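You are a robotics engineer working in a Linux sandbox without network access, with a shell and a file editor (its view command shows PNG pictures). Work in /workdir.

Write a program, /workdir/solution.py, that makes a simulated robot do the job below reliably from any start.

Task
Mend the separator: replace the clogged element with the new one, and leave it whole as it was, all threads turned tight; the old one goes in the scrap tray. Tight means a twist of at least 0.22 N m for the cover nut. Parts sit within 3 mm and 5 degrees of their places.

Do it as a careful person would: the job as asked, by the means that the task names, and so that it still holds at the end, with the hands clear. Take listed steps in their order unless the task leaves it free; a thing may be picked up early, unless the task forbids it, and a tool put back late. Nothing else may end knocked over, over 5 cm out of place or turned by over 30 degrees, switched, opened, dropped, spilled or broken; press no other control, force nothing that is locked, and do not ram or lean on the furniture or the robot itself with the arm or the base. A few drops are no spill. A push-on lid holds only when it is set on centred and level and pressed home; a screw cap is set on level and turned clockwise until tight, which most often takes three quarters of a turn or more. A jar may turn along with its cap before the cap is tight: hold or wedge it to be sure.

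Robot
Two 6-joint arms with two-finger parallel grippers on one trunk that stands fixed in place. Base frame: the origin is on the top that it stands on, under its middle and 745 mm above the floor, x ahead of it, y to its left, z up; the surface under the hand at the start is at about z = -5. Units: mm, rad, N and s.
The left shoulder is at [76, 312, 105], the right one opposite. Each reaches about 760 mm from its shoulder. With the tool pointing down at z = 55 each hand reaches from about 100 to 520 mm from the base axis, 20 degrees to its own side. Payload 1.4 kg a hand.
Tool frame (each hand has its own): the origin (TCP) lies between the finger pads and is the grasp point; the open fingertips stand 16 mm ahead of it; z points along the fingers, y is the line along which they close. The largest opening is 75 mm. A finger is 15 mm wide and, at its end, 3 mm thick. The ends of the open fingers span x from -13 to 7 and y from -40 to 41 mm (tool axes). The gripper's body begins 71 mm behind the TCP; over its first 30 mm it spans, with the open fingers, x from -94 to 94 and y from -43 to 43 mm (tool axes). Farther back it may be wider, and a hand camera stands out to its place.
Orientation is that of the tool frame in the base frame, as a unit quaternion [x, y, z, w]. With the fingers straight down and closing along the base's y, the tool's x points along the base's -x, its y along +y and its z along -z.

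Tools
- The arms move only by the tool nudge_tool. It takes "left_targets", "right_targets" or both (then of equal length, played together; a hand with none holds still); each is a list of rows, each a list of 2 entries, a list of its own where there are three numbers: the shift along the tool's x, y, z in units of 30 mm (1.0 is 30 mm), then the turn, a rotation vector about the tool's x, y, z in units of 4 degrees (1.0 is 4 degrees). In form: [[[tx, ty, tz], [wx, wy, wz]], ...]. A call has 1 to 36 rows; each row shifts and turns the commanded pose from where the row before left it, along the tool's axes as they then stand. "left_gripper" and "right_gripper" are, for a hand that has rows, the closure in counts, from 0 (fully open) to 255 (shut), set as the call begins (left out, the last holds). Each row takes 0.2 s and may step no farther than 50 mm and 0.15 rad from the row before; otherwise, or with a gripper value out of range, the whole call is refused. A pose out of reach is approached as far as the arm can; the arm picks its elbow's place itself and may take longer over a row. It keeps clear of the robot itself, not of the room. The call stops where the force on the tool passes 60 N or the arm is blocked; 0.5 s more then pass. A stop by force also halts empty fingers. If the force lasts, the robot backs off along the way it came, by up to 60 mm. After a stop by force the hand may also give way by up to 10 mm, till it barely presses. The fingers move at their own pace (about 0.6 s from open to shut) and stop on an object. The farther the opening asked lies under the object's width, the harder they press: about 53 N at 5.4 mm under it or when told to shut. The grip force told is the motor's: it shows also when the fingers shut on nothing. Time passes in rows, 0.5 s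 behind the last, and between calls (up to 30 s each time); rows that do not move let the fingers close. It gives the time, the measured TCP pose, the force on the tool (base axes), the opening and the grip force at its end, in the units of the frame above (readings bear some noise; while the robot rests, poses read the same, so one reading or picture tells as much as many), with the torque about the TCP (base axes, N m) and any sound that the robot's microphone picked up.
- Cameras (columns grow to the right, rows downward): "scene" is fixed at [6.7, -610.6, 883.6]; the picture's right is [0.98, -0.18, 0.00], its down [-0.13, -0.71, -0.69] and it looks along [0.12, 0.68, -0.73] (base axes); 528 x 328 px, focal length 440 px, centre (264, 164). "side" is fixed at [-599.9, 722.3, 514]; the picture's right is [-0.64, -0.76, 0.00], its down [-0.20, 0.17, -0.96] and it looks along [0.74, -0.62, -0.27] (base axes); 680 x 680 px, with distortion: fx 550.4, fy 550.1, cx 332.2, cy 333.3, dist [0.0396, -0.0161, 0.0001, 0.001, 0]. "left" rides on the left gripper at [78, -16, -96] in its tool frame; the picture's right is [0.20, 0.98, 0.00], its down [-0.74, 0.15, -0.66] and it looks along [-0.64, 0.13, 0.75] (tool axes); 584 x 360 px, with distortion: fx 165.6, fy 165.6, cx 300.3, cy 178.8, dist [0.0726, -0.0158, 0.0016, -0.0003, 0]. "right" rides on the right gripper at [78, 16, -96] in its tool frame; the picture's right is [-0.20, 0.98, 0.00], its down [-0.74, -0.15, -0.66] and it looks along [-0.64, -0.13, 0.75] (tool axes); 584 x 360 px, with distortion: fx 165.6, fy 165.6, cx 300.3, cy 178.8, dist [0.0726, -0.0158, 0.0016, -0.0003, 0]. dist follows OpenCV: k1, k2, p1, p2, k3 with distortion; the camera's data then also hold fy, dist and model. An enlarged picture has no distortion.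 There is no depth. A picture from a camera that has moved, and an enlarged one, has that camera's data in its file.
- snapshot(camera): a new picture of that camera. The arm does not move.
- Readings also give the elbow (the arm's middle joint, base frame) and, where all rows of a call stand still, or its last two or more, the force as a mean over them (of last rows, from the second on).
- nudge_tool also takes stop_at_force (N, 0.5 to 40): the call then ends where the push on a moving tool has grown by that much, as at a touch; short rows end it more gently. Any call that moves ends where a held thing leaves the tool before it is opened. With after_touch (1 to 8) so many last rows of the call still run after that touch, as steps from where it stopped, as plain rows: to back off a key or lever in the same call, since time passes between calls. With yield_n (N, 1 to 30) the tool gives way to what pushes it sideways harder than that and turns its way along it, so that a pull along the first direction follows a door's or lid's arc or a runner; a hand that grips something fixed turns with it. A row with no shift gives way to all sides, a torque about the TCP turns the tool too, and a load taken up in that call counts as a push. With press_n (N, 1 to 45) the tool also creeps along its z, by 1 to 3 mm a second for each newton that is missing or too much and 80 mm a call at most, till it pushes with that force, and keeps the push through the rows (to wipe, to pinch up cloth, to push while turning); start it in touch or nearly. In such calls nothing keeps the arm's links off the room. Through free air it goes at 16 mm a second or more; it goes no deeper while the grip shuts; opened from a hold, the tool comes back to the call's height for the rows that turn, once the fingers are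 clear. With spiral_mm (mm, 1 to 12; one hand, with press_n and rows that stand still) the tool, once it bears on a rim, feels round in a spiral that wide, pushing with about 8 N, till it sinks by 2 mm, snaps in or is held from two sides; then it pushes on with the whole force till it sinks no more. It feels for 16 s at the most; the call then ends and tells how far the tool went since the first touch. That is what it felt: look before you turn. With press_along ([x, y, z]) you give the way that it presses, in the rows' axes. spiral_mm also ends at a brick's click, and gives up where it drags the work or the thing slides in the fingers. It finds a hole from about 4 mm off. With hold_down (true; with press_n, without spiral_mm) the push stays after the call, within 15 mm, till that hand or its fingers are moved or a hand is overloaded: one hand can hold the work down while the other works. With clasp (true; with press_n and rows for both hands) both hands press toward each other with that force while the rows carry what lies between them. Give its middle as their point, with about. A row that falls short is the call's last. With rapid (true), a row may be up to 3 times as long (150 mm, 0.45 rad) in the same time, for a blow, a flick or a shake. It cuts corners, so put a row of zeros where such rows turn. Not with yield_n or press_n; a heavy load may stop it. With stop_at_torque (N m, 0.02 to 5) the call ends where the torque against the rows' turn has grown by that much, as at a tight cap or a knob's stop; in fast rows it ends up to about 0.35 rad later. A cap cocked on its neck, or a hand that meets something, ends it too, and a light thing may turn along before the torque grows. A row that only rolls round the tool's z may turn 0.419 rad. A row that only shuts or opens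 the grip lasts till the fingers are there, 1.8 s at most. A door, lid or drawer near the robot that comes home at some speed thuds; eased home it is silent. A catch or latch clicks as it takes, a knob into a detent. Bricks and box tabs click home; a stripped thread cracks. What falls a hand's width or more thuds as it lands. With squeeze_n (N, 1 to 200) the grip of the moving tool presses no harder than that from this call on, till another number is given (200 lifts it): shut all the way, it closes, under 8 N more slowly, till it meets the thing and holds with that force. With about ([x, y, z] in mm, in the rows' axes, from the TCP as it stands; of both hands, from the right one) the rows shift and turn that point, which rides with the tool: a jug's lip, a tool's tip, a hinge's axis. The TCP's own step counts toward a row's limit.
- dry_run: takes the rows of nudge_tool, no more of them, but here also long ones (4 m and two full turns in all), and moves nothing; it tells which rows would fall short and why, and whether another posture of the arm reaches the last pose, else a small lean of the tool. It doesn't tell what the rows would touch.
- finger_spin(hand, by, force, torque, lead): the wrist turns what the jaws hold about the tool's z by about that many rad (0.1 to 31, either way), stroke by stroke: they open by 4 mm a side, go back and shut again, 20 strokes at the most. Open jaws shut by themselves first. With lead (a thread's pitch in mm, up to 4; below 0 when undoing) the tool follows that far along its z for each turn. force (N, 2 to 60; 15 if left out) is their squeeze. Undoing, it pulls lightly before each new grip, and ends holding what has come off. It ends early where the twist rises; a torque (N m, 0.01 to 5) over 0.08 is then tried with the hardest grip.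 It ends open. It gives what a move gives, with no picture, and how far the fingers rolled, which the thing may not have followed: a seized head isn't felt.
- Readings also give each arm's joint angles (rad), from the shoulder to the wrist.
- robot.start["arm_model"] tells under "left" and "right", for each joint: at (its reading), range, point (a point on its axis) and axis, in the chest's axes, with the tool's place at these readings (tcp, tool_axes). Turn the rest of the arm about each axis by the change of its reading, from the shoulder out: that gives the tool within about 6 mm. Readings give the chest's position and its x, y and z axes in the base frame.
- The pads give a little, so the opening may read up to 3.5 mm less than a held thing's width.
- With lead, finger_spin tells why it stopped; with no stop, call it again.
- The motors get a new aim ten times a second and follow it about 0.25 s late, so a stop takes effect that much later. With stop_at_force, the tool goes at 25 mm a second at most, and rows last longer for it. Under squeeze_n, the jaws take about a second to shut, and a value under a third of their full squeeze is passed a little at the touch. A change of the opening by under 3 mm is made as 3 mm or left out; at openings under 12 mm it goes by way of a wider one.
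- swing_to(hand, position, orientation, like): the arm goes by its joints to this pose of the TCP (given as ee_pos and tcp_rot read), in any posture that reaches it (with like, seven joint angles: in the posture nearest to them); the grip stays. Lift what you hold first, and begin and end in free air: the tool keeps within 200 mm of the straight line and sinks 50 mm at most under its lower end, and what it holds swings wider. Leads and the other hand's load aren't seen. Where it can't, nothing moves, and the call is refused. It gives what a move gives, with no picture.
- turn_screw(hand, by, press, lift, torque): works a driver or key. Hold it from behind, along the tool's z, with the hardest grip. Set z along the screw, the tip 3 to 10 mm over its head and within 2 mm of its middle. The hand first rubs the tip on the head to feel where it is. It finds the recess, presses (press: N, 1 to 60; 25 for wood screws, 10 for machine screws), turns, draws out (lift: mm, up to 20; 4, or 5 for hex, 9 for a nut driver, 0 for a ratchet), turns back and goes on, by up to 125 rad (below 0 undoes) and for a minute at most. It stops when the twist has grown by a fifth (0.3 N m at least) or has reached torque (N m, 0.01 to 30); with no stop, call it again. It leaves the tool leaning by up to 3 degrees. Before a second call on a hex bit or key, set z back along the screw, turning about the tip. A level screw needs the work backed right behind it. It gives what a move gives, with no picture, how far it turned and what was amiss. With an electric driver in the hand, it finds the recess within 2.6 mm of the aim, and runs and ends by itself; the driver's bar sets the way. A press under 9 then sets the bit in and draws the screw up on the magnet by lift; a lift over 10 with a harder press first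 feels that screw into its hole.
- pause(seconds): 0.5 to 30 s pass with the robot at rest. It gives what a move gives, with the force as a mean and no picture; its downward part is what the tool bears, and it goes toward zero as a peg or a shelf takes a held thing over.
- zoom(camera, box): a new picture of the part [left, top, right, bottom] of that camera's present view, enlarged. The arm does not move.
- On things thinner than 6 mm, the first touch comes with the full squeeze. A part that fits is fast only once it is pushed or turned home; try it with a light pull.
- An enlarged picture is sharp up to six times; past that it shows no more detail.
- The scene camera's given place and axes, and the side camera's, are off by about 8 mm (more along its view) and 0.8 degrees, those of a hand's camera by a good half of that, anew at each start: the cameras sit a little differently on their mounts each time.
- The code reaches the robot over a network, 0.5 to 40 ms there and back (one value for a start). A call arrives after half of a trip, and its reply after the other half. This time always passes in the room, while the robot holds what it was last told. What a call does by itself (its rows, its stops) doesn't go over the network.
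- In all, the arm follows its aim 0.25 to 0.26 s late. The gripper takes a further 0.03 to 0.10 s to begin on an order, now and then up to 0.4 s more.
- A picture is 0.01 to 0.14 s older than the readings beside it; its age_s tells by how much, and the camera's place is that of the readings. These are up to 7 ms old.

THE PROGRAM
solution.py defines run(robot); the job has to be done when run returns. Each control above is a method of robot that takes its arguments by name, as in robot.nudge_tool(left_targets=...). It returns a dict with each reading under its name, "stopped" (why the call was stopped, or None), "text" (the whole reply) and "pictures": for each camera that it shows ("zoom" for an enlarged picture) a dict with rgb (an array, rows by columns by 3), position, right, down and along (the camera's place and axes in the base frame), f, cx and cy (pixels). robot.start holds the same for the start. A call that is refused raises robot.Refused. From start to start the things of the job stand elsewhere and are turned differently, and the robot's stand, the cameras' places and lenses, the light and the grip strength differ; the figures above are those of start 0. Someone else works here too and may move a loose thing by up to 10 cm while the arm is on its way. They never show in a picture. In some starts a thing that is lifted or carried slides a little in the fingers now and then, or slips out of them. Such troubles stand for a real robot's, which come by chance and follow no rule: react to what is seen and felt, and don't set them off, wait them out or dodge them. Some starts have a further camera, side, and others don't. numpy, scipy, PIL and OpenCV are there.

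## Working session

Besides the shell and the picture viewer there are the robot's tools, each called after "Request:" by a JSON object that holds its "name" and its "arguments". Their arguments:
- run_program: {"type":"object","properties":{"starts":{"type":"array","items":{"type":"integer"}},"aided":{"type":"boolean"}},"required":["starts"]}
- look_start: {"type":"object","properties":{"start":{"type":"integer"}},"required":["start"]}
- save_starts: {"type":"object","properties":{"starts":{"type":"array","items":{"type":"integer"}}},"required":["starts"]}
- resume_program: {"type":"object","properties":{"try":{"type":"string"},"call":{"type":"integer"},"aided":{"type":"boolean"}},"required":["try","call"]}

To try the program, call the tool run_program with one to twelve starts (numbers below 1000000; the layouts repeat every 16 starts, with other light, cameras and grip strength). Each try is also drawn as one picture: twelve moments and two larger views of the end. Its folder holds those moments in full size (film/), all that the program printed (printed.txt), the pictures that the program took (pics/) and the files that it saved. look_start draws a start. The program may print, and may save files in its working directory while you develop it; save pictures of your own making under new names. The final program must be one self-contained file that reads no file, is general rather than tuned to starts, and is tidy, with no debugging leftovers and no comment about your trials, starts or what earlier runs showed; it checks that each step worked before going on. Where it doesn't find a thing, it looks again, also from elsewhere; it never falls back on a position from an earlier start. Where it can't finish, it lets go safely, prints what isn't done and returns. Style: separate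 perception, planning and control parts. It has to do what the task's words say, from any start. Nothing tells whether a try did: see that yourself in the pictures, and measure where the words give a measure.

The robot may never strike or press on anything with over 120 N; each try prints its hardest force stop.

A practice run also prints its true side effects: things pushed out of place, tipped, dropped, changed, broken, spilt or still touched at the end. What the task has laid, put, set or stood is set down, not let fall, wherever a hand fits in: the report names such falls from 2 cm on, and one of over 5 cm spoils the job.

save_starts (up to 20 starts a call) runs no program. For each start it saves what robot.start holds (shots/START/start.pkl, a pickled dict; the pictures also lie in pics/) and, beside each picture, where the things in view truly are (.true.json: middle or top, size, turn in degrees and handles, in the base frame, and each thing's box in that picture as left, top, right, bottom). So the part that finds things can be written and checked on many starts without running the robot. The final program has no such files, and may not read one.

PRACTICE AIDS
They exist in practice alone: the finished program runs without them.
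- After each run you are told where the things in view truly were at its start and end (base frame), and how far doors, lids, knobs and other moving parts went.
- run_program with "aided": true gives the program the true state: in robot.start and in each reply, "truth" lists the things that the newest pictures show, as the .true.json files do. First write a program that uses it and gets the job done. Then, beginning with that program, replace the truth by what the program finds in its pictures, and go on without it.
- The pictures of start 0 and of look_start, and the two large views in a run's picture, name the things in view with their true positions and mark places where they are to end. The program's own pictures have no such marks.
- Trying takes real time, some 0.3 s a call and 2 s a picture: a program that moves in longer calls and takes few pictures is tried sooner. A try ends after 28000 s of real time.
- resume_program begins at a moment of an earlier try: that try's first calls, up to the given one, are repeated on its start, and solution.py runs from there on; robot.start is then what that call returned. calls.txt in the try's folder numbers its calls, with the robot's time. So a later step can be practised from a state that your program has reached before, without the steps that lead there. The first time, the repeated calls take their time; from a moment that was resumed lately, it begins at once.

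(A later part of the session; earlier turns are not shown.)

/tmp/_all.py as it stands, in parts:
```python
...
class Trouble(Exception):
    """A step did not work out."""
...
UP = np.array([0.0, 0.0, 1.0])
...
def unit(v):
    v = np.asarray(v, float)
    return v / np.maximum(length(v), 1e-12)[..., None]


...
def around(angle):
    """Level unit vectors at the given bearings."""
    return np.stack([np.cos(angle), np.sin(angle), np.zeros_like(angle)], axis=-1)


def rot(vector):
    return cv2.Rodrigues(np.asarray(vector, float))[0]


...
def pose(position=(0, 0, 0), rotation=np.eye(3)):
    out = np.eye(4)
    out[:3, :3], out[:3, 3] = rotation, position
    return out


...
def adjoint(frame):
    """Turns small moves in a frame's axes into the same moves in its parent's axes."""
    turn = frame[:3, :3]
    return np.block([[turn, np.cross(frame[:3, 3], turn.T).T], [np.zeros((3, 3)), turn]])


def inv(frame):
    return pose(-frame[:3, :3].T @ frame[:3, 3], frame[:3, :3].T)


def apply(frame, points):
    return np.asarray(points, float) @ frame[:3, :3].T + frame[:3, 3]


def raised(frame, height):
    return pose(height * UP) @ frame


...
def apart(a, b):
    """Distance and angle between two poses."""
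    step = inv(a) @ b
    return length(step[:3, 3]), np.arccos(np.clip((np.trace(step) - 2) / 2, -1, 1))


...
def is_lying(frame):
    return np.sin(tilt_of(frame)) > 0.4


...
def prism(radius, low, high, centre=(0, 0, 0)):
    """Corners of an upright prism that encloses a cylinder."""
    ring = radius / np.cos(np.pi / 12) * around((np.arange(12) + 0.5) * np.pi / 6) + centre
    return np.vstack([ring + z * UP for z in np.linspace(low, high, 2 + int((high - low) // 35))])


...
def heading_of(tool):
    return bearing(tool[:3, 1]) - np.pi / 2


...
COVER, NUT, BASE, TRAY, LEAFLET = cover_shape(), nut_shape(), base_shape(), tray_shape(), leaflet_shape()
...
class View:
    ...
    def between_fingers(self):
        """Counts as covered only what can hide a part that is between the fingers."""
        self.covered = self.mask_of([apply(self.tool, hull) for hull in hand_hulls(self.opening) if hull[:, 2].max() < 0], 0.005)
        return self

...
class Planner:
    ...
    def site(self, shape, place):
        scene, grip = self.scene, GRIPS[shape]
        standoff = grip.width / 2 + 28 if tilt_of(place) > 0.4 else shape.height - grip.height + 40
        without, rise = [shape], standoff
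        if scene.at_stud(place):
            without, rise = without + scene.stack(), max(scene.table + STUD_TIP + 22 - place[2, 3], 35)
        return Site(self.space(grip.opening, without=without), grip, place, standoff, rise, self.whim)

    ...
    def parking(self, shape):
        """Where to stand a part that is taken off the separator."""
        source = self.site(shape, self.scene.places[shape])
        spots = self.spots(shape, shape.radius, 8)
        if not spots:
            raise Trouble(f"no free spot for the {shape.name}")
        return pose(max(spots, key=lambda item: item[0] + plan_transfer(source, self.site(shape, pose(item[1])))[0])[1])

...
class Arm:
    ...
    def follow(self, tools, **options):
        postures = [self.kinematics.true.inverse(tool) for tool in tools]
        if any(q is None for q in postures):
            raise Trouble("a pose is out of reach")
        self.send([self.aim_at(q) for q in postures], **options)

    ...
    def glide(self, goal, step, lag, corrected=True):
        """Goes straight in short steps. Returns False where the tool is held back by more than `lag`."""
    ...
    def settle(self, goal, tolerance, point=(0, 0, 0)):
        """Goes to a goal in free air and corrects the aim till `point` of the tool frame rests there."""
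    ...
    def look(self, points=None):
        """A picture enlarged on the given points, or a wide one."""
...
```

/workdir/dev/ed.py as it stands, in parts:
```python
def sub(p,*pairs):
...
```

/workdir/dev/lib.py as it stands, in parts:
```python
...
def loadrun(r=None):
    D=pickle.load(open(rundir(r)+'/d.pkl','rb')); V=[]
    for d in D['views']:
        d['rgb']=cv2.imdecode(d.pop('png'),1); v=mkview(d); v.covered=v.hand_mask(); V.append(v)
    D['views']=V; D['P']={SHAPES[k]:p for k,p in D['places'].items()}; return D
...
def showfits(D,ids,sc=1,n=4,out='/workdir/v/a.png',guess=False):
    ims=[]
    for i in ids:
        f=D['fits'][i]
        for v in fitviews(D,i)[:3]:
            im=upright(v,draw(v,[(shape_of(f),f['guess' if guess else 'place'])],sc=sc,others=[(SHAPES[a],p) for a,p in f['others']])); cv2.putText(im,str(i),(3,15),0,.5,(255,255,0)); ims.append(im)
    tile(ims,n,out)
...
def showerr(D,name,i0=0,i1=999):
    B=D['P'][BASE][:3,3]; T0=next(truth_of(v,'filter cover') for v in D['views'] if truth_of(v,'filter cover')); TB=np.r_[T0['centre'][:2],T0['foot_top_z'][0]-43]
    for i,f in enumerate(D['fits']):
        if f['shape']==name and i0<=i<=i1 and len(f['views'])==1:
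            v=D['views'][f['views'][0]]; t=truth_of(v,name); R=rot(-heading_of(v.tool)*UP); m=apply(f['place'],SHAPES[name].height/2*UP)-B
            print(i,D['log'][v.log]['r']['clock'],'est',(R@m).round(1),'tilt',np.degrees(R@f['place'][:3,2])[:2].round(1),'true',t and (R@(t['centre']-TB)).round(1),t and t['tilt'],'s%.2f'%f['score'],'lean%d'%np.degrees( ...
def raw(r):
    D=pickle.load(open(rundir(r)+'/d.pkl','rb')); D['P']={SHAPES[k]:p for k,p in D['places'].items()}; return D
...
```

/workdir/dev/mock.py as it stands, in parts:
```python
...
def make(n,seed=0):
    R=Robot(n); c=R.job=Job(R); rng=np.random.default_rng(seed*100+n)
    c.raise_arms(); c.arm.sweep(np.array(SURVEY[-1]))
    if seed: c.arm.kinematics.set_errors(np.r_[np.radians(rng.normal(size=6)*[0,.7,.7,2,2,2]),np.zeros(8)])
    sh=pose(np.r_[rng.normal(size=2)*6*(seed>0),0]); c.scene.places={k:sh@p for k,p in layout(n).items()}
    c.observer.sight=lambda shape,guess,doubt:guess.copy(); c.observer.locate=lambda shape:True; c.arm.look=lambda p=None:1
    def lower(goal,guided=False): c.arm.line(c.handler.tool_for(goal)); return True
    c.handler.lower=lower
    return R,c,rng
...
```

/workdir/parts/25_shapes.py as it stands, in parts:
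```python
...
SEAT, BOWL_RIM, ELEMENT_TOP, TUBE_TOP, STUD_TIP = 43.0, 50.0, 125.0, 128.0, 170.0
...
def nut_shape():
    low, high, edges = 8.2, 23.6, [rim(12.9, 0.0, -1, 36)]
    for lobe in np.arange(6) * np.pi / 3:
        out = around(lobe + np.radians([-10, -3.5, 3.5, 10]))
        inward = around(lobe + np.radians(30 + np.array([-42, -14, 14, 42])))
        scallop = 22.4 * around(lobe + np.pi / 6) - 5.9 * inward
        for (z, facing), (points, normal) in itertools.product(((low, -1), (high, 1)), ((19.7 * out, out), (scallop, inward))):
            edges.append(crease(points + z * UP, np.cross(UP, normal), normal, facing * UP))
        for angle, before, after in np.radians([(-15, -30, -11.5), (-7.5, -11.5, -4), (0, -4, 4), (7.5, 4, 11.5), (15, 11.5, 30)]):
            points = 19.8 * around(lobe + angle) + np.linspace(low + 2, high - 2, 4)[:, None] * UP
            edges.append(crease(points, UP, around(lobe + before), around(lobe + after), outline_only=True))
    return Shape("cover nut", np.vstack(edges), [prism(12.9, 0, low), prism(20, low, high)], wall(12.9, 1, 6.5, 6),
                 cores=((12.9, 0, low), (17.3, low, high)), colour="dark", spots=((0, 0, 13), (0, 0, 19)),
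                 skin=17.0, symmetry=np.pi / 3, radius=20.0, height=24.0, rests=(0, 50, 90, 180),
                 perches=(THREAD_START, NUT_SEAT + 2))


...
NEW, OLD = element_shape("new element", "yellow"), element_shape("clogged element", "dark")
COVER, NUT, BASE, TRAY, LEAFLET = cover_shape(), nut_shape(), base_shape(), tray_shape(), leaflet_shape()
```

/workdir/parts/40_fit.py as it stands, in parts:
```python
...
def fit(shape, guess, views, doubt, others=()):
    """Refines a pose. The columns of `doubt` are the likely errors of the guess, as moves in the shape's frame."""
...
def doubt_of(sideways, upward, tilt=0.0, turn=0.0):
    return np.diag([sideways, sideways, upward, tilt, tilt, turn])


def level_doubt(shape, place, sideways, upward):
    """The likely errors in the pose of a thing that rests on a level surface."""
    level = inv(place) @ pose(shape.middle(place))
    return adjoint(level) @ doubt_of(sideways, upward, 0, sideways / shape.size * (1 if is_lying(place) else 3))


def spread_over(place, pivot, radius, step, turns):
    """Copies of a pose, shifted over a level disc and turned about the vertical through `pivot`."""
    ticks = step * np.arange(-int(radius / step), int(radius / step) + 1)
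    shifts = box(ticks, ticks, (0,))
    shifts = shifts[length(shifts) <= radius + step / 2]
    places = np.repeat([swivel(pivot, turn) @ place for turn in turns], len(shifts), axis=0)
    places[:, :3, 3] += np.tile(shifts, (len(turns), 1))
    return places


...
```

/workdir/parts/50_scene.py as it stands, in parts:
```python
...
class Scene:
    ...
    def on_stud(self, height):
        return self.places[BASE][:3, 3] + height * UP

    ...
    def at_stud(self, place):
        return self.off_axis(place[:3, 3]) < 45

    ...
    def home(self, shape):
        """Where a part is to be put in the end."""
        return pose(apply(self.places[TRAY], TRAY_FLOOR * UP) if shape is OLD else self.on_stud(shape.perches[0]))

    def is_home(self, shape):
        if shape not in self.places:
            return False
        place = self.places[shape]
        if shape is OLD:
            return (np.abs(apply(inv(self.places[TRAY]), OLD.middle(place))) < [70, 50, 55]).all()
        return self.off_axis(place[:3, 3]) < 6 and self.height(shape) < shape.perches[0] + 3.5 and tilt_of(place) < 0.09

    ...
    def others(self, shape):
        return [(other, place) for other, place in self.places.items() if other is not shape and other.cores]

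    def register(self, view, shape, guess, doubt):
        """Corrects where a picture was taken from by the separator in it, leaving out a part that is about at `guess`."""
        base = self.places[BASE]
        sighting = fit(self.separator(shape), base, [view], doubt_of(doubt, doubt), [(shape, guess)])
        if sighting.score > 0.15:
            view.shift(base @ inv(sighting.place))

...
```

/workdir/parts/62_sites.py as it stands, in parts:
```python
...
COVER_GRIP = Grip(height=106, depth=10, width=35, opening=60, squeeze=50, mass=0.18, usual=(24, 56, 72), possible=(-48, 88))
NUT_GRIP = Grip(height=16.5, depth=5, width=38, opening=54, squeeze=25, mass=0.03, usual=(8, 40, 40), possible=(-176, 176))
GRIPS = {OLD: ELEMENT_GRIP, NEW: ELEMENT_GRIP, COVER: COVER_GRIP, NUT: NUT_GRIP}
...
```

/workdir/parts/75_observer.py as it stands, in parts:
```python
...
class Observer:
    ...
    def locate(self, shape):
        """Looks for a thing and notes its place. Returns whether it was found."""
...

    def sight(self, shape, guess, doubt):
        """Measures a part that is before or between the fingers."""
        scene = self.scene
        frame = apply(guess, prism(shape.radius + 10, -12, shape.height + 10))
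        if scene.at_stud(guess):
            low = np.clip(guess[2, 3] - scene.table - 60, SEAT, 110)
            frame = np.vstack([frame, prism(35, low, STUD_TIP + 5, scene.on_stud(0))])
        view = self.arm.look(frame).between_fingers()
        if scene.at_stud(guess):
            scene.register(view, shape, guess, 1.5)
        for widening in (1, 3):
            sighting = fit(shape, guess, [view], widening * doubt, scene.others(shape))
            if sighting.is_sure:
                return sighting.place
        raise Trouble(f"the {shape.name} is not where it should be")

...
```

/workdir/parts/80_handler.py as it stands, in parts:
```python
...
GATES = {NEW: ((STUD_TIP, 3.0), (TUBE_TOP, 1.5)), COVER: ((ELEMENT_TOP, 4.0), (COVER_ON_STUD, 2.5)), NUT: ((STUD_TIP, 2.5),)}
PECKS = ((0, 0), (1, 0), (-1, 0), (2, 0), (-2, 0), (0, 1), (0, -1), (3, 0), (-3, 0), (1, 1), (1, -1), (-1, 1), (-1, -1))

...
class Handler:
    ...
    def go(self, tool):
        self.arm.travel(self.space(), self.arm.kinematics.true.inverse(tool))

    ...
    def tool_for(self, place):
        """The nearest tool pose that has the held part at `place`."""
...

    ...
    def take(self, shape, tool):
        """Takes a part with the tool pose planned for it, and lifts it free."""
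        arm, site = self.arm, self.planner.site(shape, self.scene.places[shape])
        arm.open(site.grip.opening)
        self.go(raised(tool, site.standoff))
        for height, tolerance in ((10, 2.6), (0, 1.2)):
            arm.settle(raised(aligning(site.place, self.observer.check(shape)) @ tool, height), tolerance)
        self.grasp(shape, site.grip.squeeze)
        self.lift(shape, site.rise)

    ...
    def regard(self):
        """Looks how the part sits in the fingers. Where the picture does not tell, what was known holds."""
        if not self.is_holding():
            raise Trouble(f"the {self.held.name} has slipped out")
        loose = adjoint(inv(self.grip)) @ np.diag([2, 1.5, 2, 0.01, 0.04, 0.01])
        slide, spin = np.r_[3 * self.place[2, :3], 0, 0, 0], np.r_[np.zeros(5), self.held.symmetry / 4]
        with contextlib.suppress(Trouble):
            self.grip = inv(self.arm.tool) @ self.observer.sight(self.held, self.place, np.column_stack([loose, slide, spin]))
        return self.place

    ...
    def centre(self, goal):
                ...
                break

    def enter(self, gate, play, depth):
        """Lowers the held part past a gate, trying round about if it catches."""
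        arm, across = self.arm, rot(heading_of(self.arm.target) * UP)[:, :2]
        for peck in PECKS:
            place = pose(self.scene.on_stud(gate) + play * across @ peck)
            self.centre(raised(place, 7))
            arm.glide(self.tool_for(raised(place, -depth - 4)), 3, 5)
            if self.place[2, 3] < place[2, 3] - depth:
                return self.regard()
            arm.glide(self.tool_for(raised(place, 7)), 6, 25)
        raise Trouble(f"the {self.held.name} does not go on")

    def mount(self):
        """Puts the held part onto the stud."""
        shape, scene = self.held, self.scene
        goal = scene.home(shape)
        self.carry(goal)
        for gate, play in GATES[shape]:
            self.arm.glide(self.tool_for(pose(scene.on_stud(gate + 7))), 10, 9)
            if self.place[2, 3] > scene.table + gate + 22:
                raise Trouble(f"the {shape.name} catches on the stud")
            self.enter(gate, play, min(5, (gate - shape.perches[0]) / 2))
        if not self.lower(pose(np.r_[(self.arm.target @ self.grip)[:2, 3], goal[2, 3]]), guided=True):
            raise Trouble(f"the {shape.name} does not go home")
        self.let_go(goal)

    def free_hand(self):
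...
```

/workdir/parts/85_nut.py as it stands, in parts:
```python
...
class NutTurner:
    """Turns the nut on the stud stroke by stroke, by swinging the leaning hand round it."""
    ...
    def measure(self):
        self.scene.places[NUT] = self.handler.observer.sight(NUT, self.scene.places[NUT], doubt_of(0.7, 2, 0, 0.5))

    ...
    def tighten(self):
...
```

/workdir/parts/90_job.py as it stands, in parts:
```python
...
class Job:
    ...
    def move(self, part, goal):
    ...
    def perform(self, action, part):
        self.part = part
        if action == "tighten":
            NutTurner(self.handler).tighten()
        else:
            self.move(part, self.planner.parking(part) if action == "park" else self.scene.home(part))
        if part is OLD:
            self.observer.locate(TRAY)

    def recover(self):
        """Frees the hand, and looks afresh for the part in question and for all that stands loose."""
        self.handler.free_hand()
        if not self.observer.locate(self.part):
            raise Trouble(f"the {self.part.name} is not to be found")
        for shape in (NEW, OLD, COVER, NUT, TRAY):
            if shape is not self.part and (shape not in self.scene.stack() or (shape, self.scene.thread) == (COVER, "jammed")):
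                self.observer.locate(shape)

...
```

```bash
cd /workdir/dev; cat > t40.py <<'E'
from lib import *
for r in sys.argv[1:]:
    D=raw(r); B=D['P'][BASE][:3,3]; out=[]; last=None
    T0=next(t for l in D['log'] for t in l['r'].get('truth') or [] if t['name']=='filter cover'); TB=np.r_[T0['centre'][:2],T0['foot_top_z'][0]-43]
    L=[l for l in D['log'] if l['hand']=='right']; pecks=0
    for l,m in zip(L,L[1:]):
        if 'centre' in l['who'] and 'centre' not in m['who']: pecks+=1
        if 'lower' in l['who'] and 'mount' in l['who'] and 'lower' not in m['who']:
            name={.18:'filter cover',.08:'new element',.03:'cover nut'}[l['payload']]; t=[t for t in l['r']['truth'] if t['name']==name]; R=rot(-heading_of(l['tool'])*UP)
            out.append('%s p%d %s t%d miss%s'%(name[:3],pecks,(R@(t[0]['centre']-TB)).round(0),t[0]['tilt'],(R@(l['tool']-l['target'])[:3,3]).round(0)) if t else name); pecks=0
    print(r[-3:],' | '.join(out))
E
python t40.py $(cd ../runs; ls -d 022*); python - <<'E'
from lib import *
D=loadrun('022_start109'); print([(i,(D['fits'][i]['place']-D['fits'][i]['guess'])[:3,3].round(1),round(D['fits'][i]['score'],2)) for i in (36,37,38,39)]); showfits(D,[36,37,38,39],n=4)
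D=loadrun('022_start106'); showerr(D,'filter cover',75,93)
D=loadrun('022_start111'); showerr(D,'filter cover',125,147)
E
```

```text
101 new p2 [ 1.  0. 84.] t0 miss[ 1. -0.  9.] | fil p2 [ 0.  0. 99.] t0 miss[ 2. -1. 11.] | cov p1 [  0.   0. 176.] t0 miss[-0. -0. 10.]
103 new p2 [ 1.  0. 84.] t0 miss[ 3.  0. 11.] | fil p2 [ 1.  0. 99.] t0 miss[ 1. -1. 11.] | cov p12 [  0.   0. 176.] t0 miss[ 3. -1. 10.]
104 new p2 [-0.  1. 84.] t1 miss[0. 0. 9.] | fil p2 [ -0.   1. 100.] t1 miss[ 0. -0.  9.] | cov p3 [  0.   0. 176.] t0 miss[-0. -0. 10.]
105 new p2 [ 1. -1. 84.] t0 miss[ 1. -1.  9.] | fil p2 [ 1.  0. 99.] t0 miss[ 2.  0. 11.] | cov p1 [  1.   0. 178.] t1 miss[-0.  0. 10.]
106 new p2 [ 0.  0. 84.] t0 miss[ 1.  1. 10.] | fil p2 [  1.   0. 103.] t2 miss[ 2. -1. 11.] | cov p3 [  0.   0. 176.] t0 miss[ 1.  1. 10.]
108 new p2 [ 0. -1. 84.] t0 miss[ 3. -0. 11.] | fil p2 [ 0. -1. 99.] t0 miss[ 2.  1. 11.] | cov p3 [  0.   0. 176.] t0 miss[ 2. -0. 11.]
109 new p2 [ 1.  0. 84.] t0 miss[5. 1. 9.] | fil p2 [ 1.  0. 99.] t0 miss[2. 0. 9.] | cov p3 [  0.   0. 176.] t0 miss[ 1. -1. 11.]
110 new p2 [ 0.  0. 84.] t0 miss[ 3.  0. 10.] | fil p2 [  1.   0. 104.] t1 miss[ 1.  1. 11.] | cov p1 [  0.   0. 176.] t0 miss[-0.  0. 10.]
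111 new p2 [ 0.  0. 84.] t0 miss[ 1. -1.  9.] | fil p2 [  0.   0. 103.] t2 miss[ 2. -0. 10.] | cov p1 [  0.   0. 176.] t0 miss[-0.  0. 10.]
112 new p2 [ 1. -0. 84.] t0 miss[2. 0. 9.] | fil p2 [ 1. -0. 99.] t0 miss[2. 1. 9.] | cov p1 [  0.   0. 176.] t0 miss[-1.  1. 11.]
115 new p2 [ 1.  0. 84.] t0 miss[ 1.  0. 11.] | fil p2 [  1.   1. 100.] t0 miss[ 1.  0. 11.] | cov p1 [  0.   0. 176.] t0 miss[-0. -1. 10.]
[(36, array([ 0.1, -0.9,  0.4]), np.float64(0.37)), (37, array([ 0.3,  0.6, -0.2]), np.float64(0.4)), (38, array([ 0.1, -0.4,  4.3]), np.float64(0.23)), (39, array([-0.2, -0.2, -3.8]), np.float64(0.47))]
77 585.8 est [ 152.4 -178.2   55.2] tilt [-0.  0.] true [ 151.4 -177.3   56. ] 0 s0.48 lean56
78 588.2 est [ 152.7 -177.4   55.5] tilt [-0.  0.] true [ 151.8 -177.    56. ] 0 s0.59 lean56
79 597.1 est [ 151.6 -176.7  101.9] tilt [0.5 0.2] true [ 150.7 -176.7  102. ] 0 s0.56 lean55
81 603.6 est [ -0.4   1.9 248.4] tilt [ 0.1 -0.1] true [ -2.   1. 247.] 0 s0.57 lean56
83 609.9 est [  0.3  -0.2 188.6] tilt [0.1 0.1] true [ -1.  -0. 188.] 0 s0.53 lean56
85 615.0 est [ -1.6   1.6 171.5] tilt [ 0.4 -0.3] true [ -2.   2. 171.] 0 s0.56 lean56
87 620.9 est [  1.3   0.8 139.4] tilt [ 0.2 -0.2] true [  0.   1. 139.] 1 s0.54 lean57
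89 623.8 est [  0.7  -0.8 138.5] tilt [0.3 0.1] true [ -1.  -0. 138.] 1 s0.55 lean57
91 629.0 est [  1.3  -0.1 124.8] tilt [-0.2  0. ] true [  0.   0. 125.] 2 s0.54 lean57
93 638.9 est [ -0.1   0.3 102.9] tilt [-0.  0.] true [  0.   0. 103.] 2 s0.36 lean57
133 748.0 est [207.   81.8  54. ] tilt [0. 0.] true [206.4  79.5  56. ] 0 s0.46 lean55
134 750.4 est [206.7  82.1  54.1] tilt [0. 0.] true [206.2  80.3  56. ] 0 s0.47 lean55
135 760.2 est [208.1  81.  102.5] tilt [0.2 0.2] true [207.1  80.8 103. ] 0 s0.55 lean56
137 765.8 est [  1.6  -0.7 249. ] tilt [0.1 0.1] true [  0.   0. 248.] 0 s0.46 lean56
139 773.0 est [ -1.1  -0.5 187.7] tilt [-0.   0.1] true [ -1.8  -0.9 187. ] 1 s0.43 lean56
141 778.2 est [  2.3   0.4 171.3] tilt [ 0.1 -0.5] true [ -0.5   0.9 171. ] 1 s0.54 lean56
143 782.8 est [ -0.5   0.6 136.6] tilt [ 0.2 -0.4] true [ -2.7   0.9 136. ] 1 s0.55 lean57
145 787.2 est [  2.    0.3 123.8] tilt [-0.3  0.1] true [ -0.5   0.9 124. ] 1 s0.50 lean57
147 796.9 est [  1.8  -0.2 102.7] tilt [-0. -0.] true [  0.   0. 103.] 2 s0.47 lean58
```

View /workdir/v/a.png

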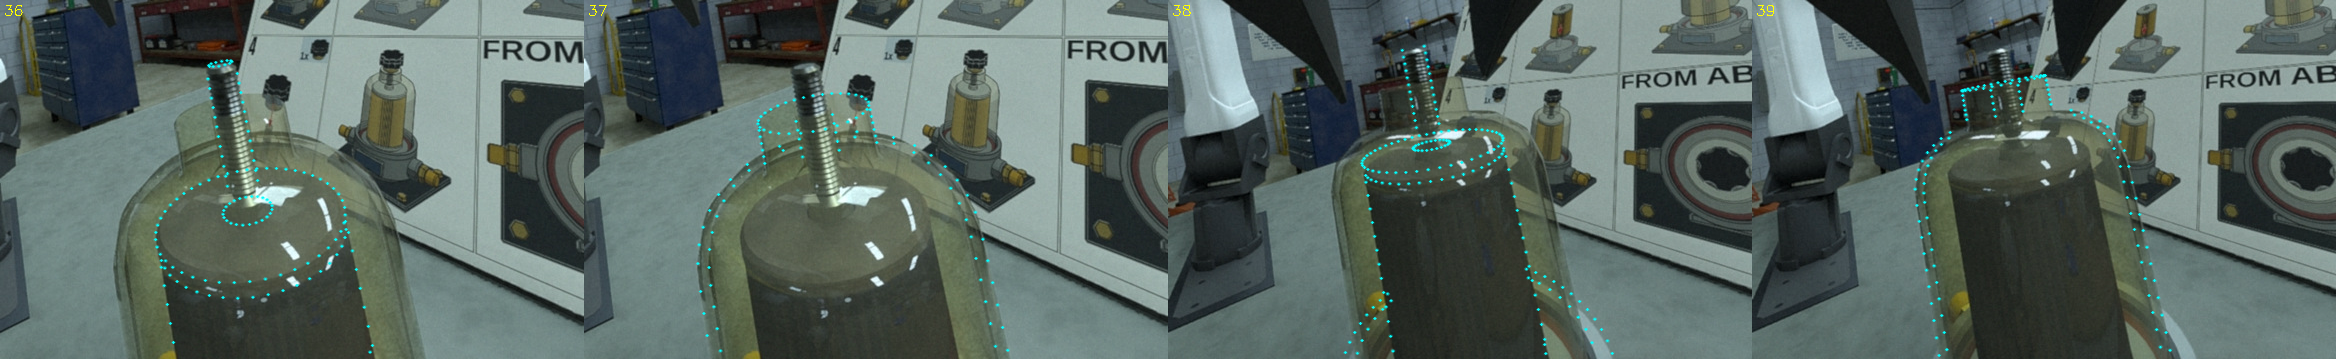

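```bash
cd /workdir/dev; cat > t41.py <<'E'
from lib import *
S=[]
for r in sys.argv[1:]:
    D=raw(r); B=D['P'][BASE][:3,3]; out=[]
    T0=next(t for l in D['log'] for t in l['r'].get('truth') or [] if t['name']=='cover nut'); TB=np.r_[T0['centre'][:2],next(t for l in D['log'] for t in l['r'].get('truth') or [] if t['name']=='filter cover')['foot_top_z'][0]-43]
    L=D['log']; F={D['views'][f['views'][0]]['log']:(i,f) for i,f in enumerate(D['fits'])}
    for i,(l,m) in enumerate(zip(L,L[1:])):
        if 'centre' in l['who'] and 'centre' not in m['who'] and l['payload']==.03:
            R=rot(-heading_of(l['tool'])*UP); g=lambda k:[(R@(t['centre']-TB-12*UP),t['tilt']) for t in L[k]['r']['truth'] if t['name']=='cover nut'][0]
            j=i+1
            while 'enter' in L[j+1]['who'] and L[j+1]['target'][2,3]<L[j]['target'][2,3]: j+=1
            n,f=F[i]; out.append('   %d est%s s%.2f/%.2f true%s t%d -> %s t%d'%(n,(R@(f['place'][:3,3]-B)).round(1),f['score'],D['fits'][n-1]['score'],g(i)[0].round(0),g(i)[1],g(j)[0].round(0),g(j)[1]))
    print(r[-3:],'lean%d'%np.degrees(np.arccos(-l['tool'][2,2]))); print('\n'.join(out))
    S+=[np.r_[rot(-heading_of(D['views'][f['views'][0]]['tool'])*UP)@(f['place']-f['guess'])[:3,3],f['score']] for f in D['fits'] if abs(f['doubt'][0,0]-1.5)<1e-9 and f['doubt'][3,3]==0 and np.allclose(f['guess'],D['P'][BASE])]
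S=np.array(S); print(len(S)); print(np.percentile(S,[0,1,5,25,50,75,95,99,100],axis=0).T)
E
python t41.py $(cd ../runs; ls -d 022*)
```

```text
101 lean40
   94 est[ -0.1   0.2 177.1] s0.52/0.38 true[  0.   0. 176.] t0 -> [  0.   0. 164.] t0
103 lean41
   94 est[  0.7   0.4 175.5] s0.55/0.42 true[  1.   1. 175.] t0 -> [  1.   1. 167.] t0
   96 est[  2.1   0.8 177.7] s0.52/0.39 true[  3.   1. 176.] t0 -> [  3.   1. 169.] t0
   100 est[ -2.3   0.1 177.2] s0.55/0.42 true[ -2.   0. 176.] t0 -> [ -0.   1. 167.] t1
   104 est[  5.6   0.5 176.1] s0.52/0.41 true[  6.   1. 175.] t0 -> [  9.  -0. 169.] t1
   106 est[ -5.2  -0.9 175.7] s0.55/0.43 true[ -5.  -1. 175.] t0 -> [ -1.  -0. 167.] t1
   108 est[  0.3   3.  177.1] s0.52/0.41 true[  0.   3. 176.] t0 -> [  1.   3. 168.] t1
   110 est[ -0.6  -2.4 177.2] s0.55/0.40 true[ -0.  -2. 176.] t0 -> [  1.  -1. 167.] t1
   114 est[  6.9   0.4 176.8] s0.53/0.05 true[  8.   2. 177.] t0 -> [  9.   1. 169.] t1
   116 est[ -6.9   0.  177.8] s0.54/0.42 true[ -6.   0. 177.] t0 -> [ -5.   0. 169.] t1
   118 est[  2.1   2.4 178.1] s0.52/0.39 true[  2.   3. 177.] t0 -> [  4.   2. 169.] t1
   122 est[  2.9  -2.5 176.9] s0.55/0.40 true[  4.  -2. 175.] t0 -> [  6.  -3. 169.] t2
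   124 est[ -2.2   1.7 176.5] s0.53/0.42 true[ -2.   2. 176.] t0 -> [ -0.   1. 167.] t1
104 lean40
   191 est[  0.3   0.5 177.2] s0.53/0.39 true[  2.   1. 177.] t4 -> [  2.   1. 167.] t3
   195 est[  2.   -0.6 177.3] s0.57/0.37 true[  4.  -0. 177.] t4 -> [  7.   0. 169.] t3
   197 est[ -2.3  -0.7 177.9] s0.59/0.37 true[  0.   0. 177.] t4 -> [  0.   0. 165.] t4
105 lean40
   96 est[ -0.1   0.3 176.2] s0.50/0.40 true[  1.   0. 176.] t0 -> [  1.   0. 166.] t1
106 lean40
   149 est[ -0.2   0.4 177.2] s0.60/0.41 true[  0.   0. 176.] t0 -> [  1.   1. 167.] t1
   151 est[  3.1  -0.4 175.9] s0.57/0.08 true[  3.   0. 176.] t0 -> [  4.   1. 169.] t1
   153 est[ -2.8   0.5 178.3] s0.60/0.41 true[ -2.   1. 177.] t1 -> [  0.   0. 164.] t0
108 lean42
   92 est[  0.1  -0.2 177.3] s0.56/0.45 true[  1.  -1. 176.] t0 -> [  0.   0. 167.] t1
   94 est[  2.4   0.6 176.7] s0.54/0.43 true[  3.  -0. 175.] t0 -> [  6.  -0. 169.] t2
   96 est[ -3.1  -0.4 175.5] s0.55/0.46 true[ -3.  -1. 174.] t0 -> [  0.   0. 164.] t0
109 lean41
   159 est[ -0.1  -0.7 176.7] s0.54/0.39 true[  1.  -1. 176.] t0 -> [  1.  -1. 167.] t1
   163 est[  3.1   0.1 177.2] s0.54/0.41 true[  4.   0. 176.] t0 -> [  9.  -0. 170.] t2
   165 est[ -2.2   0.6 177.8] s0.54/0.40 true[ -0.   1. 177.] t0 -> [  0.   0. 164.] t0
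110 lean40
   154 est[  0.    0.4 176.3] s0.56/0.41 true[  0.   0. 176.] t0 -> [  0.   0. 164.] t0
111 lean39
   203 est[ -0.5  -0.3 176.1] s0.52/0.41 true[ -1.  -0. 175.] t0 -> [ -1.  -0. 164.] t0
112 lean41
   100 est[  0.5  -0.6 178.6] s0.48/0.46 true[  2.  -1. 176.] t0 -> [  0.   0. 164.] t0
115 lean41
   98 est[  0.2  -0.5 177.4] s0.55/0.40 true[  1.   0. 177.] t0 -> [  0.   0. 164.] t0
445
[[-4.29 -1.84 -1.18 -0.64 -0.09  0.35  1.14  1.91  2.92]
 [-2.15 -1.77 -1.44 -0.79 -0.33  0.11  0.84  1.26  7.11]
 [-7.66 -2.44 -1.76 -1.09 -0.48  0.    0.58  2.57  4.26]
 [-0.    0.    0.17  0.36  0.41  0.46  0.64  0.67  0.68]]
```

```bash
cd /workdir/dev && cat > _e.py <<'E'
from ed import sub
sub('parts/25_shapes.py','rests=(0, 50, 90, 180)','rests=(0, 47, 90, 180)')
sub('parts/62_sites.py','width=38, opening=54','width=38, opening=58')
sub('parts/40_fit.py',
('    level = inv(place) @','def spread_over'),'''    tilt, turn = (0.02, sideways / shape.size) if is_lying(place) else (0.0, 0.0)
    level = adjoint(inv(place) @ pose(shape.middle(place))) @ doubt_of(sideways, upward, tilt, turn)
    return np.column_stack([level, [0, 0, 0, 0, 0, 2.5 * sideways / shape.size]])


''')
sub('parts/75_observer.py',
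('    def sight(',None),'''    def sight(self, shape, guess, doubt, by_stud):
        """Measures a thing that is before or between the fingers: against the hand, or else against the stud."""
        scene, middle = self.scene, shape.middle(guess)
        frame = apply(guess, np.vstack(shape.hulls))
        frame += 15 * unit(frame - middle)
        if scene.at_stud(guess):
            low = np.clip(guess[2, 3] - scene.table - 60, SEAT, 110)
            frame = np.vstack([frame, prism(35, low, STUD_TIP + 5, scene.on_stud(0))])
        view = self.arm.look(frame).between_fingers()
        if by_stud and scene.at_stud(guess):
            scene.register(view, shape, guess, 1.2)
        for widening in (1, 3):
            sighting = fit(shape, guess, [view], widening * doubt, scene.others(shape))
            if sighting.is_sure:
                return sighting.place
        raise Trouble(f"the {shape.name} is not where it should be")

    def check(self, shape, by_stud=False):
        """Measures a resting thing that is before the fingers, and notes its place."""
        guess = self.scene.places[shape]
        place = self.scene.places[shape] = self.sight(shape, guess, level_doubt(shape, guess, 2.2, 1.2), by_stud)
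        return place


''')
sub('parts/50_scene.py','if sighting.score > 0.15:','if sighting.score > 0.15 + 0.03 * apart(base, sighting.place)[0] / doubt:')
sub('parts/85_nut.py','doubt_of(0.7, 2, 0, 0.5))','doubt_of(0.7, 2, 0, 0.5), by_stud=True)')
sub('parts/80_handler.py',
'PECKS = ((0, 0), (1, 0), (-1, 0), (2, 0), (-2, 0), (0, 1), (0, -1), (3, 0), (-3, 0), (1, 1), (1, -1), (-1, 1), (-1, -1))',
'PECKS = ((-0.2, 0), (-1, 0), (1, 0), (-2, 0), (2, 0), (-0.5, 1), (-0.5, -1), (-3, 0), (3, 0))',
'''        self.go(raised(tool, site.standoff))
''','''        self.go(raised(tool, site.standoff))
        arm.settle(arm.target, 2.0)
''',
'''            self.grip = inv(self.arm.tool) @ self.observer.sight(self.held, self.place, np.column_stack([loose, slide, spin]))
''','''            seen = self.observer.sight(self.held, self.place, np.column_stack([loose, slide, spin]), by_stud=True)
            self.grip = inv(self.arm.tool) @ seen
''',
'''standoff))
        self.observer.check(shape)
''','''standoff))
        self.observer.check(shape, by_stud=True)
''',
('    def enter(','    def mount'),'''    def wiggle(self):
        """Keeps up the push while the hand circles and sways a little, so that the part finds its way in."""
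        start, shares = self.arm.target, np.linspace(0, 1, 20)
        sways = around(5 * np.pi * shares) * np.sqrt(np.abs(np.sin(np.pi * shares)))[:, None]
        self.arm.follow([pose(start[:3, 3] + 2 * sway, rot(0.035 * sway) @ start[:3, :3]) for sway in sways])

    def sinks(self, place, depth):
        self.arm.glide(self.tool_for(raised(place, -depth - 4)), 3, 5)
        return self.place[2, 3] < place[2, 3] - depth

    def enter(self, gate, play, depth):
        """Lowers the held part past a gate, trying round about if it catches."""
        across = rot(heading_of(self.arm.target) * UP)[:, :2]
        for peck in PECKS:
            place = pose(self.scene.on_stud(gate) + play * across @ peck)
            self.centre(raised(place, 7))
            if self.sinks(place, depth):
                return
            self.wiggle()
            if self.sinks(place, depth):
                return
            self.arm.glide(self.tool_for(raised(place, 7)), 6, 25)
        raise Trouble(f"the {self.held.name} does not go on")

''',
'''perches[0]) / 2))
''','''perches[0]) / 2))
            self.regard()
''',
'''does not go home")
''','''does not go home")
        self.wiggle()
''')
sub('parts/90_job.py',
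('        if action == "tighten":','    def recover'),'''        if action == "tighten":
            NutTurner(self.handler).tighten()
            for shape in (TRAY, OLD):
                self.observer.locate(shape)
        else:
            self.move(part, self.planner.parking(part) if action == "park" else self.scene.home(part))
            if part is OLD and self.scene.is_home(OLD):
                self.observer.check(TRAY)

''')
sub('dev/mock.py','lambda shape,guess,doubt:','lambda shape,guess,doubt,by_stud:')
E
python _e.py; python mock.py nominal 3 2 14 | cut -c1-400; cd ..; sh mk.sh e10
```

```text
2/3 | cov 40/54 c95 j0.18 > 40/-17 c35 j0.43 | fil 56/-24 c32 j0.43 > 58/-3 c38 j0.89 | clo 34/-23 c38 j0.63 > 34/16 c33 j0.95 | new 34/55 c34 j0.50 > 34/-21 c34 j0.63 | fil 47/1 c51 j1.15 > 48/-21 c35 j0.50 | cov 39/-21 c34 j0.44 > 39/-3 c43 j0.56 t538 cpu7
14/3 | cov 40/42 c39 j0.37 > 39/26 c44 j0.95 | fil 56/-1 c57 j1.26 > 58/-2 c40 j1.11 | clo 42/-1 c43 j1.10 > 41/-2 c24 j0.55 | new 42/34 c19 j0.50 > 41/-2 c43 j1.10 | fil 55/16 c47 j1.22 > 55/-2 c56 j1.25 | cov 39/22 c37 j0.91 > 39/-2 c51 j0.72 t603 cpu6
```

Request:
{"name": "run_program", "arguments": {"starts": [208,209,210,211,212,214,217,219,220,221,222], "aided": true}}

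```text
start 208: the program ran to its end; ended at 1050 s after 701 calls; force stops 0; side effects: none; picture: runs/023_start208/film.png
truly, at the start (base frame, mm): new element middle [28.0, -112.0, 36.0], turned 161.0 degrees; filter cover middle [127.0, 111.0, 94.0], turned -83.0 degrees; cover nut middle [127.0, 111.0, 164.0], turned -174.0 degrees; clogged element middle [127.0, 111.0, 79.0], turned -83.0 degrees; scrap top [187.0, -123.0, -1.0], turned -83.0 degrees; scrap tray middle [187.0, -123.0, 12.0], turned -83.0 degrees; leaflet middle [394.0, 237.0, 127.0], turned -68.0 degrees; click torque wrench handle middle [783.0, -220.0, 290.0], turned to -0.0 degrees (shut 0.0, open 8.0)
truly, at the end (base frame, mm): new element middle [127.0, 112.0, 79.0], turned -173.0 degrees; filter cover middle [128.0, 111.0, 94.0], turned -63.0 degrees; cover nut middle [127.0, 111.0, 162.0], turned -148.0 degrees; clogged element middle [188.0, -120.0, 40.0], turned -144.0 degrees; scrap top [187.0, -123.0, -1.0], turned -83.0 degrees; scrap tray middle [187.0, -123.0, 12.0], turned -83.0 degrees; leaflet middle [394.0, 237.0, 127.0], turned -68.0 degrees
truly, parts that move: click torque wrench handle turns from 0 (shut) to 8 (open) degrees: -0 at the start, -0 to -0 on the way, -0 at the end; torque wrench head turns from -1 (shut) to 4 (open) degrees: 0 at the start, 0 to 0 on the way, 0 at the end
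The separator is mended.

start 209: the program ran to its end; ended at 1003 s after 610 calls; force stops 0; side effects: none; picture: runs/023_start209/film.png
truly, at the start (base frame, mm): new element middle [37.0, -106.0, 33.0], turned 125.0 degrees; filter cover middle [181.0, 64.0, 91.0], turned -90.0 degrees; cover nut middle [181.0, 64.0, 159.0], turned -90.0 degrees; clogged element middle [181.0, 64.0, 76.0], turned -90.0 degrees; scrap top [212.0, -176.0, -4.0], turned -90.0 degrees; scrap tray middle [212.0, -176.0, 9.0], turned -90.0 degrees; leaflet middle [456.0, 87.0, 124.0], turned -85.0 degrees; click torque wrench handle middle [793.0, -343.0, 287.0], turned to -0.0 degrees (shut 0.0, open 8.0)
truly, at the end (base frame, mm): new element middle [181.0, 65.0, 76.0], turned 123.0 degrees; filter cover middle [181.0, 64.0, 91.0], turned -157.0 degrees; cover nut middle [181.0, 64.0, 159.0], turned -89.0 degrees; clogged element middle [215.0, -172.0, 37.0], turned -151.0 degrees; scrap top [212.0, -176.0, -4.0], turned -90.0 degrees; scrap tray middle [212.0, -176.0, 9.0], turned -90.0 degrees; leaflet middle [456.0, 87.0, 124.0], turned -85.0 degrees
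truly, parts that move: click torque wrench handle turns from 0 (shut) to 8 (open) degrees: -0 at the start, -0 to -0 on the way, -0 at the end; torque wrench head turns from -1 (shut) to 4 (open) degrees: 0 at the start, 0 to 0 on the way, 0 at the end
The separator is mended.

start 210: the program ran to its end; ended at 1568 s after 949 calls; force stops 0; side effects: none; picture: runs/023_start210/film.png
truly, at the start (base frame, mm): new element middle [186.0, -398.0, 35.0], turned 110.0 degrees; filter cover middle [236.0, -196.0, 93.0], turned -47.0 degrees; cover nut middle [236.0, -196.0, 162.0], turned 144.0 degrees; clogged element middle [236.0, -196.0, 78.0], turned -47.0 degrees; scrap top [422.0, -350.0, -2.0], turned -47.0 degrees; scrap tray middle [422.0, -350.0, 12.0], turned -47.0 degrees; leaflet middle [335.0, 66.0, 127.0], turned -39.0 degrees; steel spacer bar middle [800.0, 430.0, 160.0], turned 133.0 degrees
truly, at the end (base frame, mm): new element middle [237.0, -195.0, 78.0], turned -158.0 degrees; filter cover middle [236.0, -195.0, 93.0], turned -28.0 degrees; cover nut middle [236.0, -196.0, 161.0], turned -121.0 degrees; clogged element middle [426.0, -350.0, 39.0], turned -32.0 degrees; scrap top [422.0, -350.0, -2.0], turned -47.0 degrees; scrap tray middle [422.0, -350.0, 12.0], turned -47.0 degrees; leaflet middle [335.0, 66.0, 127.0], turned -39.0 degrees
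truly, parts that move: torque wrench head turns from -1 (shut) to 4 (open) degrees: 0 at the start, 0 to 0 on the way, 0 at the end
Setback: the nut does not come tight on the cover
Setback: stopped in row 13 (right hand): the held thing left the tool; the commanded pose is now the measured one
The separator is mended.

start 211: the program ran to its end; ended at 1024 s after 629 calls; force stops 0; side effects: none; picture: runs/023_start211/film.png
truly, at the start (base frame, mm): new element middle [51.0, -136.0, 35.0], turned 173.0 degrees; filter cover middle [191.0, 119.0, 93.0], turned -94.0 degrees; cover nut middle [191.0, 119.0, 161.0], turned -94.0 degrees; clogged element middle [191.0, 119.0, 78.0], turned -94.0 degrees; scrap top [204.0, -122.0, -2.0], turned -94.0 degrees; leaflet middle [433.0, 275.0, 127.0], turned -94.0 degrees; scrap tray middle [204.0, -122.0, 12.0], turned -94.0 degrees; click torque wrench handle middle [772.0, -332.0, 289.0], turned to -0.0 degrees (shut 0.0, open 8.0)
truly, at the end (base frame, mm): new element middle [191.0, 119.0, 78.0], turned -169.0 degrees; filter cover middle [191.0, 120.0, 93.0], turned -117.0 degrees; cover nut middle [191.0, 119.0, 161.0], turned -167.0 degrees; clogged element middle [208.0, -118.0, 39.0], turned -120.0 degrees; scrap top [204.0, -122.0, -2.0], turned -94.0 degrees; scrap tray middle [204.0, -122.0, 12.0], turned -94.0 degrees; leaflet middle [433.0, 275.0, 127.0], turned -94.0 degrees
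truly, parts that move: click torque wrench handle turns from 0 (shut) to 8 (open) degrees: -0 at the start, -0 to -0 on the way, -0 at the end; torque wrench head turns from -1 (shut) to 4 (open) degrees: 0 at the start, 0 to 0 on the way, 0 at the end
The separator is mended.

start 212: the program ran to its end; ended at 986 s after 598 calls; force stops 0; side effects: none; picture: runs/023_start212/film.png
truly, at the start (base frame, mm): new element middle [63.0, -80.0, 38.0], turned -96.0 degrees; filter cover middle [182.0, 98.0, 96.0], turned -94.0 degrees; cover nut middle [182.0, 98.0, 165.0], turned -171.0 degrees; clogged element middle [182.0, 98.0, 81.0], turned -94.0 degrees; scrap top [193.0, -143.0, 1.0], turned -94.0 degrees; leaflet middle [489.0, 79.0, 129.0], turned -89.0 degrees; scrap tray middle [193.0, -143.0, 14.0], turned -94.0 degrees; click torque wrench handle middle [758.0, -358.0, 292.0], turned to -0.0 degrees (shut 0.0, open 8.0)
truly, at the end (base frame, mm): new element middle [182.0, 99.0, 81.0], turned -151.0 degrees; filter cover middle [182.0, 98.0, 96.0], turned -72.0 degrees; cover nut middle [182.0, 98.0, 164.0], turned -165.0 degrees; clogged element middle [195.0, -139.0, 42.0], turned -147.0 degrees; scrap top [193.0, -143.0, 1.0], turned -94.0 degrees; scrap tray middle [193.0, -143.0, 14.0], turned -94.0 degrees
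truly, parts that move: click torque wrench handle turns from 0 (shut) to 8 (open) degrees: -0 at the start, -0 to -0 on the way, -0 at the end; torque wrench head turns from -1 (shut) to 4 (open) degrees: 0 at the start, 0 to 0 on the way, 0 at the end
The separator is mended.

start 214: the simulator could not run this start; take another

start 217: the program ran to its end; ended at 974 s after 599 calls; force stops 0; side effects: none; picture: runs/023_start217/film.png
truly, at the start (base frame, mm): new element middle [57.0, -117.0, 37.0], turned 80.0 degrees; filter cover middle [180.0, 40.0, 95.0], turned -81.0 degrees; cover nut middle [180.0, 40.0, 164.0], turned -85.0 degrees; clogged element middle [180.0, 40.0, 80.0], turned -81.0 degrees; scrap top [248.0, -192.0, 0.0], turned -81.0 degrees; scrap tray middle [248.0, -192.0, 13.0], turned -81.0 degrees; leaflet middle [446.0, 131.0, 128.0], turned -68.0 degrees
truly, at the end (base frame, mm): new element middle [180.0, 41.0, 80.0], turned 19.0 degrees; filter cover middle [180.0, 41.0, 95.0], turned -76.0 degrees; cover nut middle [180.0, 40.0, 163.0], turned -27.0 degrees; clogged element middle [252.0, -190.0, 41.0], turned -138.0 degrees; scrap top [248.0, -192.0, 0.0], turned -81.0 degrees; scrap tray middle [248.0, -192.0, 13.0], turned -81.0 degrees; leaflet middle [446.0, 131.0, 128.0], turned -68.0 degrees
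truly, parts that move: click torque wrench handle turns from 0 (shut) to 8 (open) degrees: -0 at the start, -0 to -0 on the way, -0 at the end; torque wrench head turns from -1 (shut) to 4 (open) degrees: 0 at the start, 0 to 0 on the way, 0 at the end
The separator is mended.

start 219: the program ran to its end; ended at 1271 s after 727 calls; force stops 0; side effects: none; picture: runs/023_start219/film.png
truly, at the start (base frame, mm): new element middle [239.0, -359.0, 32.0], turned 144.0 degrees; filter cover middle [204.0, -165.0, 90.0], turned -50.0 degrees; cover nut middle [204.0, -165.0, 158.0], turned -50.0 degrees; clogged element middle [204.0, -165.0, 75.0], turned -50.0 degrees; scrap top [381.0, -330.0, -5.0], turned -50.0 degrees; scrap tray middle [381.0, -330.0, 9.0], turned -50.0 degrees; leaflet middle [380.0, 2.0, 124.0], turned -54.0 degrees; steel spacer bar middle [805.0, 427.0, 157.0], turned 130.0 degrees
truly, at the end (base frame, mm): new element middle [205.0, -165.0, 75.0], turned 112.0 degrees; filter cover middle [205.0, -165.0, 90.0], turned -53.0 degrees; cover nut middle [204.0, -165.0, 158.0], turned -22.0 degrees; clogged element middle [381.0, -329.0, 36.0], turned -1.0 degrees; scrap top [381.0, -330.0, -5.0], turned -50.0 degrees; leaflet middle [380.0, 2.0, 124.0], turned -54.0 degrees; scrap tray middle [381.0, -330.0, 9.0], turned -50.0 degrees
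truly, parts that move: torque wrench head turns from -1 (shut) to 4 (open) degrees: 0 at the start, 0 to 0 on the way, 0 at the end
Setback: the filter cover is not where it should be
The separator is mended.

start 220: the program ran to its end; ended at 1133 s after 659 calls; force stops 0; side effects: none; picture: runs/023_start220/film.png
truly, at the start (base frame, mm): new element middle [-1.0, -112.0, 37.0], turned 100.0 degrees; filter cover middle [196.0, 76.0, 95.0], turned -98.0 degrees; cover nut middle [196.0, 76.0, 166.0], turned -120.0 degrees; clogged element middle [196.0, 76.0, 80.0], turned -98.0 degrees; scrap top [194.0, -166.0, 0.0], turned -98.0 degrees; leaflet middle [468.0, 61.0, 128.0], turned -107.0 degrees; scrap tray middle [194.0, -166.0, 13.0], turned -98.0 degrees; click torque wrench handle middle [746.0, -413.0, 291.0], turned to -0.0 degrees (shut 0.0, open 8.0); torque wrench head middle [779.0, -168.0, 291.0], turned to 0.0 degrees (shut -1.0, open 4.0)
truly, at the end (base frame, mm): new element middle [196.0, 76.0, 80.0], turned 92.0 degrees; filter cover middle [197.0, 76.0, 95.0], turned -159.0 degrees; cover nut middle [196.0, 76.0, 163.0], turned -135.0 degrees; clogged element middle [198.0, -163.0, 41.0], turned -156.0 degrees; scrap top [194.0, -166.0, 0.0], turned -98.0 degrees; scrap tray middle [194.0, -166.0, 13.0], turned -98.0 degrees; leaflet middle [468.0, 61.0, 128.0], turned -107.0 degrees
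truly, parts that move: click torque wrench handle turns from 0 (shut) to 8 (open) degrees: -0 at the start, -0 to -0 on the way, -0 at the end; torque wrench head turns from -1 (shut) to 4 (open) degrees: 0 at the start, 0 to 0 on the way, 0 at the end
Setback: the filter cover is not where it should be
The separator is mended.

start 221: the program ran to its end; ended at 941 s after 599 calls; force stops 0; side effects: none; picture: runs/023_start221/film.png
truly, at the start (base frame, mm): new element middle [25.0, -95.0, 40.0], turned 99.0 degrees; filter cover middle [166.0, -26.0, 98.0], turned -82.0 degrees; cover nut middle [166.0, -26.0, 168.0], turned -111.0 degrees; clogged element middle [166.0, -26.0, 83.0], turned -82.0 degrees; scrap top [231.0, -258.0, 3.0], turned -82.0 degrees; scrap tray middle [231.0, -258.0, 17.0], turned -82.0 degrees; leaflet middle [428.0, 103.0, 132.0], turned -86.0 degrees
truly, at the end (base frame, mm): new element middle [166.0, -26.0, 83.0], turned 91.0 degrees; filter cover middle [166.0, -25.0, 98.0], turned -86.0 degrees; cover nut middle [166.0, -26.0, 166.0], turned -117.0 degrees; clogged element middle [236.0, -259.0, 44.0], turned -178.0 degrees; scrap top [231.0, -258.0, 3.0], turned -82.0 degrees; scrap tray middle [231.0, -258.0, 17.0], turned -82.0 degrees; leaflet middle [428.0, 103.0, 132.0], turned -86.0 degrees
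truly, parts that move: click torque wrench handle turns from 0 (shut) to 8 (open) degrees: -0 at the start, -0 to -0 on the way, -0 at the end; torque wrench head turns from -1 (shut) to 4 (open) degrees: 0 at the start, 0 to 0 on the way, 0 at the end
The separator is mended.

start 222: the program ran to its end; ended at 1380 s after 823 calls; force stops 0; side effects: none; picture: runs/023_start222/film.png
truly, at the start (base frame, mm): new element middle [94.0, -60.0, 35.0], turned -64.0 degrees; filter cover middle [189.0, 184.0, 93.0], turned -88.0 degrees; cover nut middle [189.0, 184.0, 162.0], turned 2.0 degrees; clogged element middle [189.0, 184.0, 78.0], turned -88.0 degrees; scrap top [227.0, -55.0, -2.0], turned -88.0 degrees; leaflet middle [428.0, 388.0, 127.0], turned -76.0 degrees; scrap tray middle [227.0, -55.0, 12.0], turned -88.0 degrees
truly, at the end (base frame, mm): new element middle [189.0, 183.0, 78.0], turned -126.0 degrees; filter cover middle [189.0, 184.0, 93.0], turned -107.0 degrees; cover nut middle [189.0, 184.0, 161.0], turned 155.0 degrees; clogged element middle [230.0, -50.0, 39.0], turned -95.0 degrees; scrap top [227.0, -55.0, -2.0], turned -88.0 degrees; scrap tray middle [227.0, -55.0, 12.0], turned -88.0 degrees; leaflet middle [428.0, 388.0, 127.0], turned -76.0 degrees
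truly, parts that move: click torque wrench handle turns from 0 (shut) to 8 (open) degrees: -0 at the start, -0 to -0 on the way, -0 at the end; torque wrench head turns from -1 (shut) to 4 (open) degrees: 0 at the start, 0 to 0 on the way, 0 at the end
Setback: the cover nut is not where it should be
The separator is mended.
```

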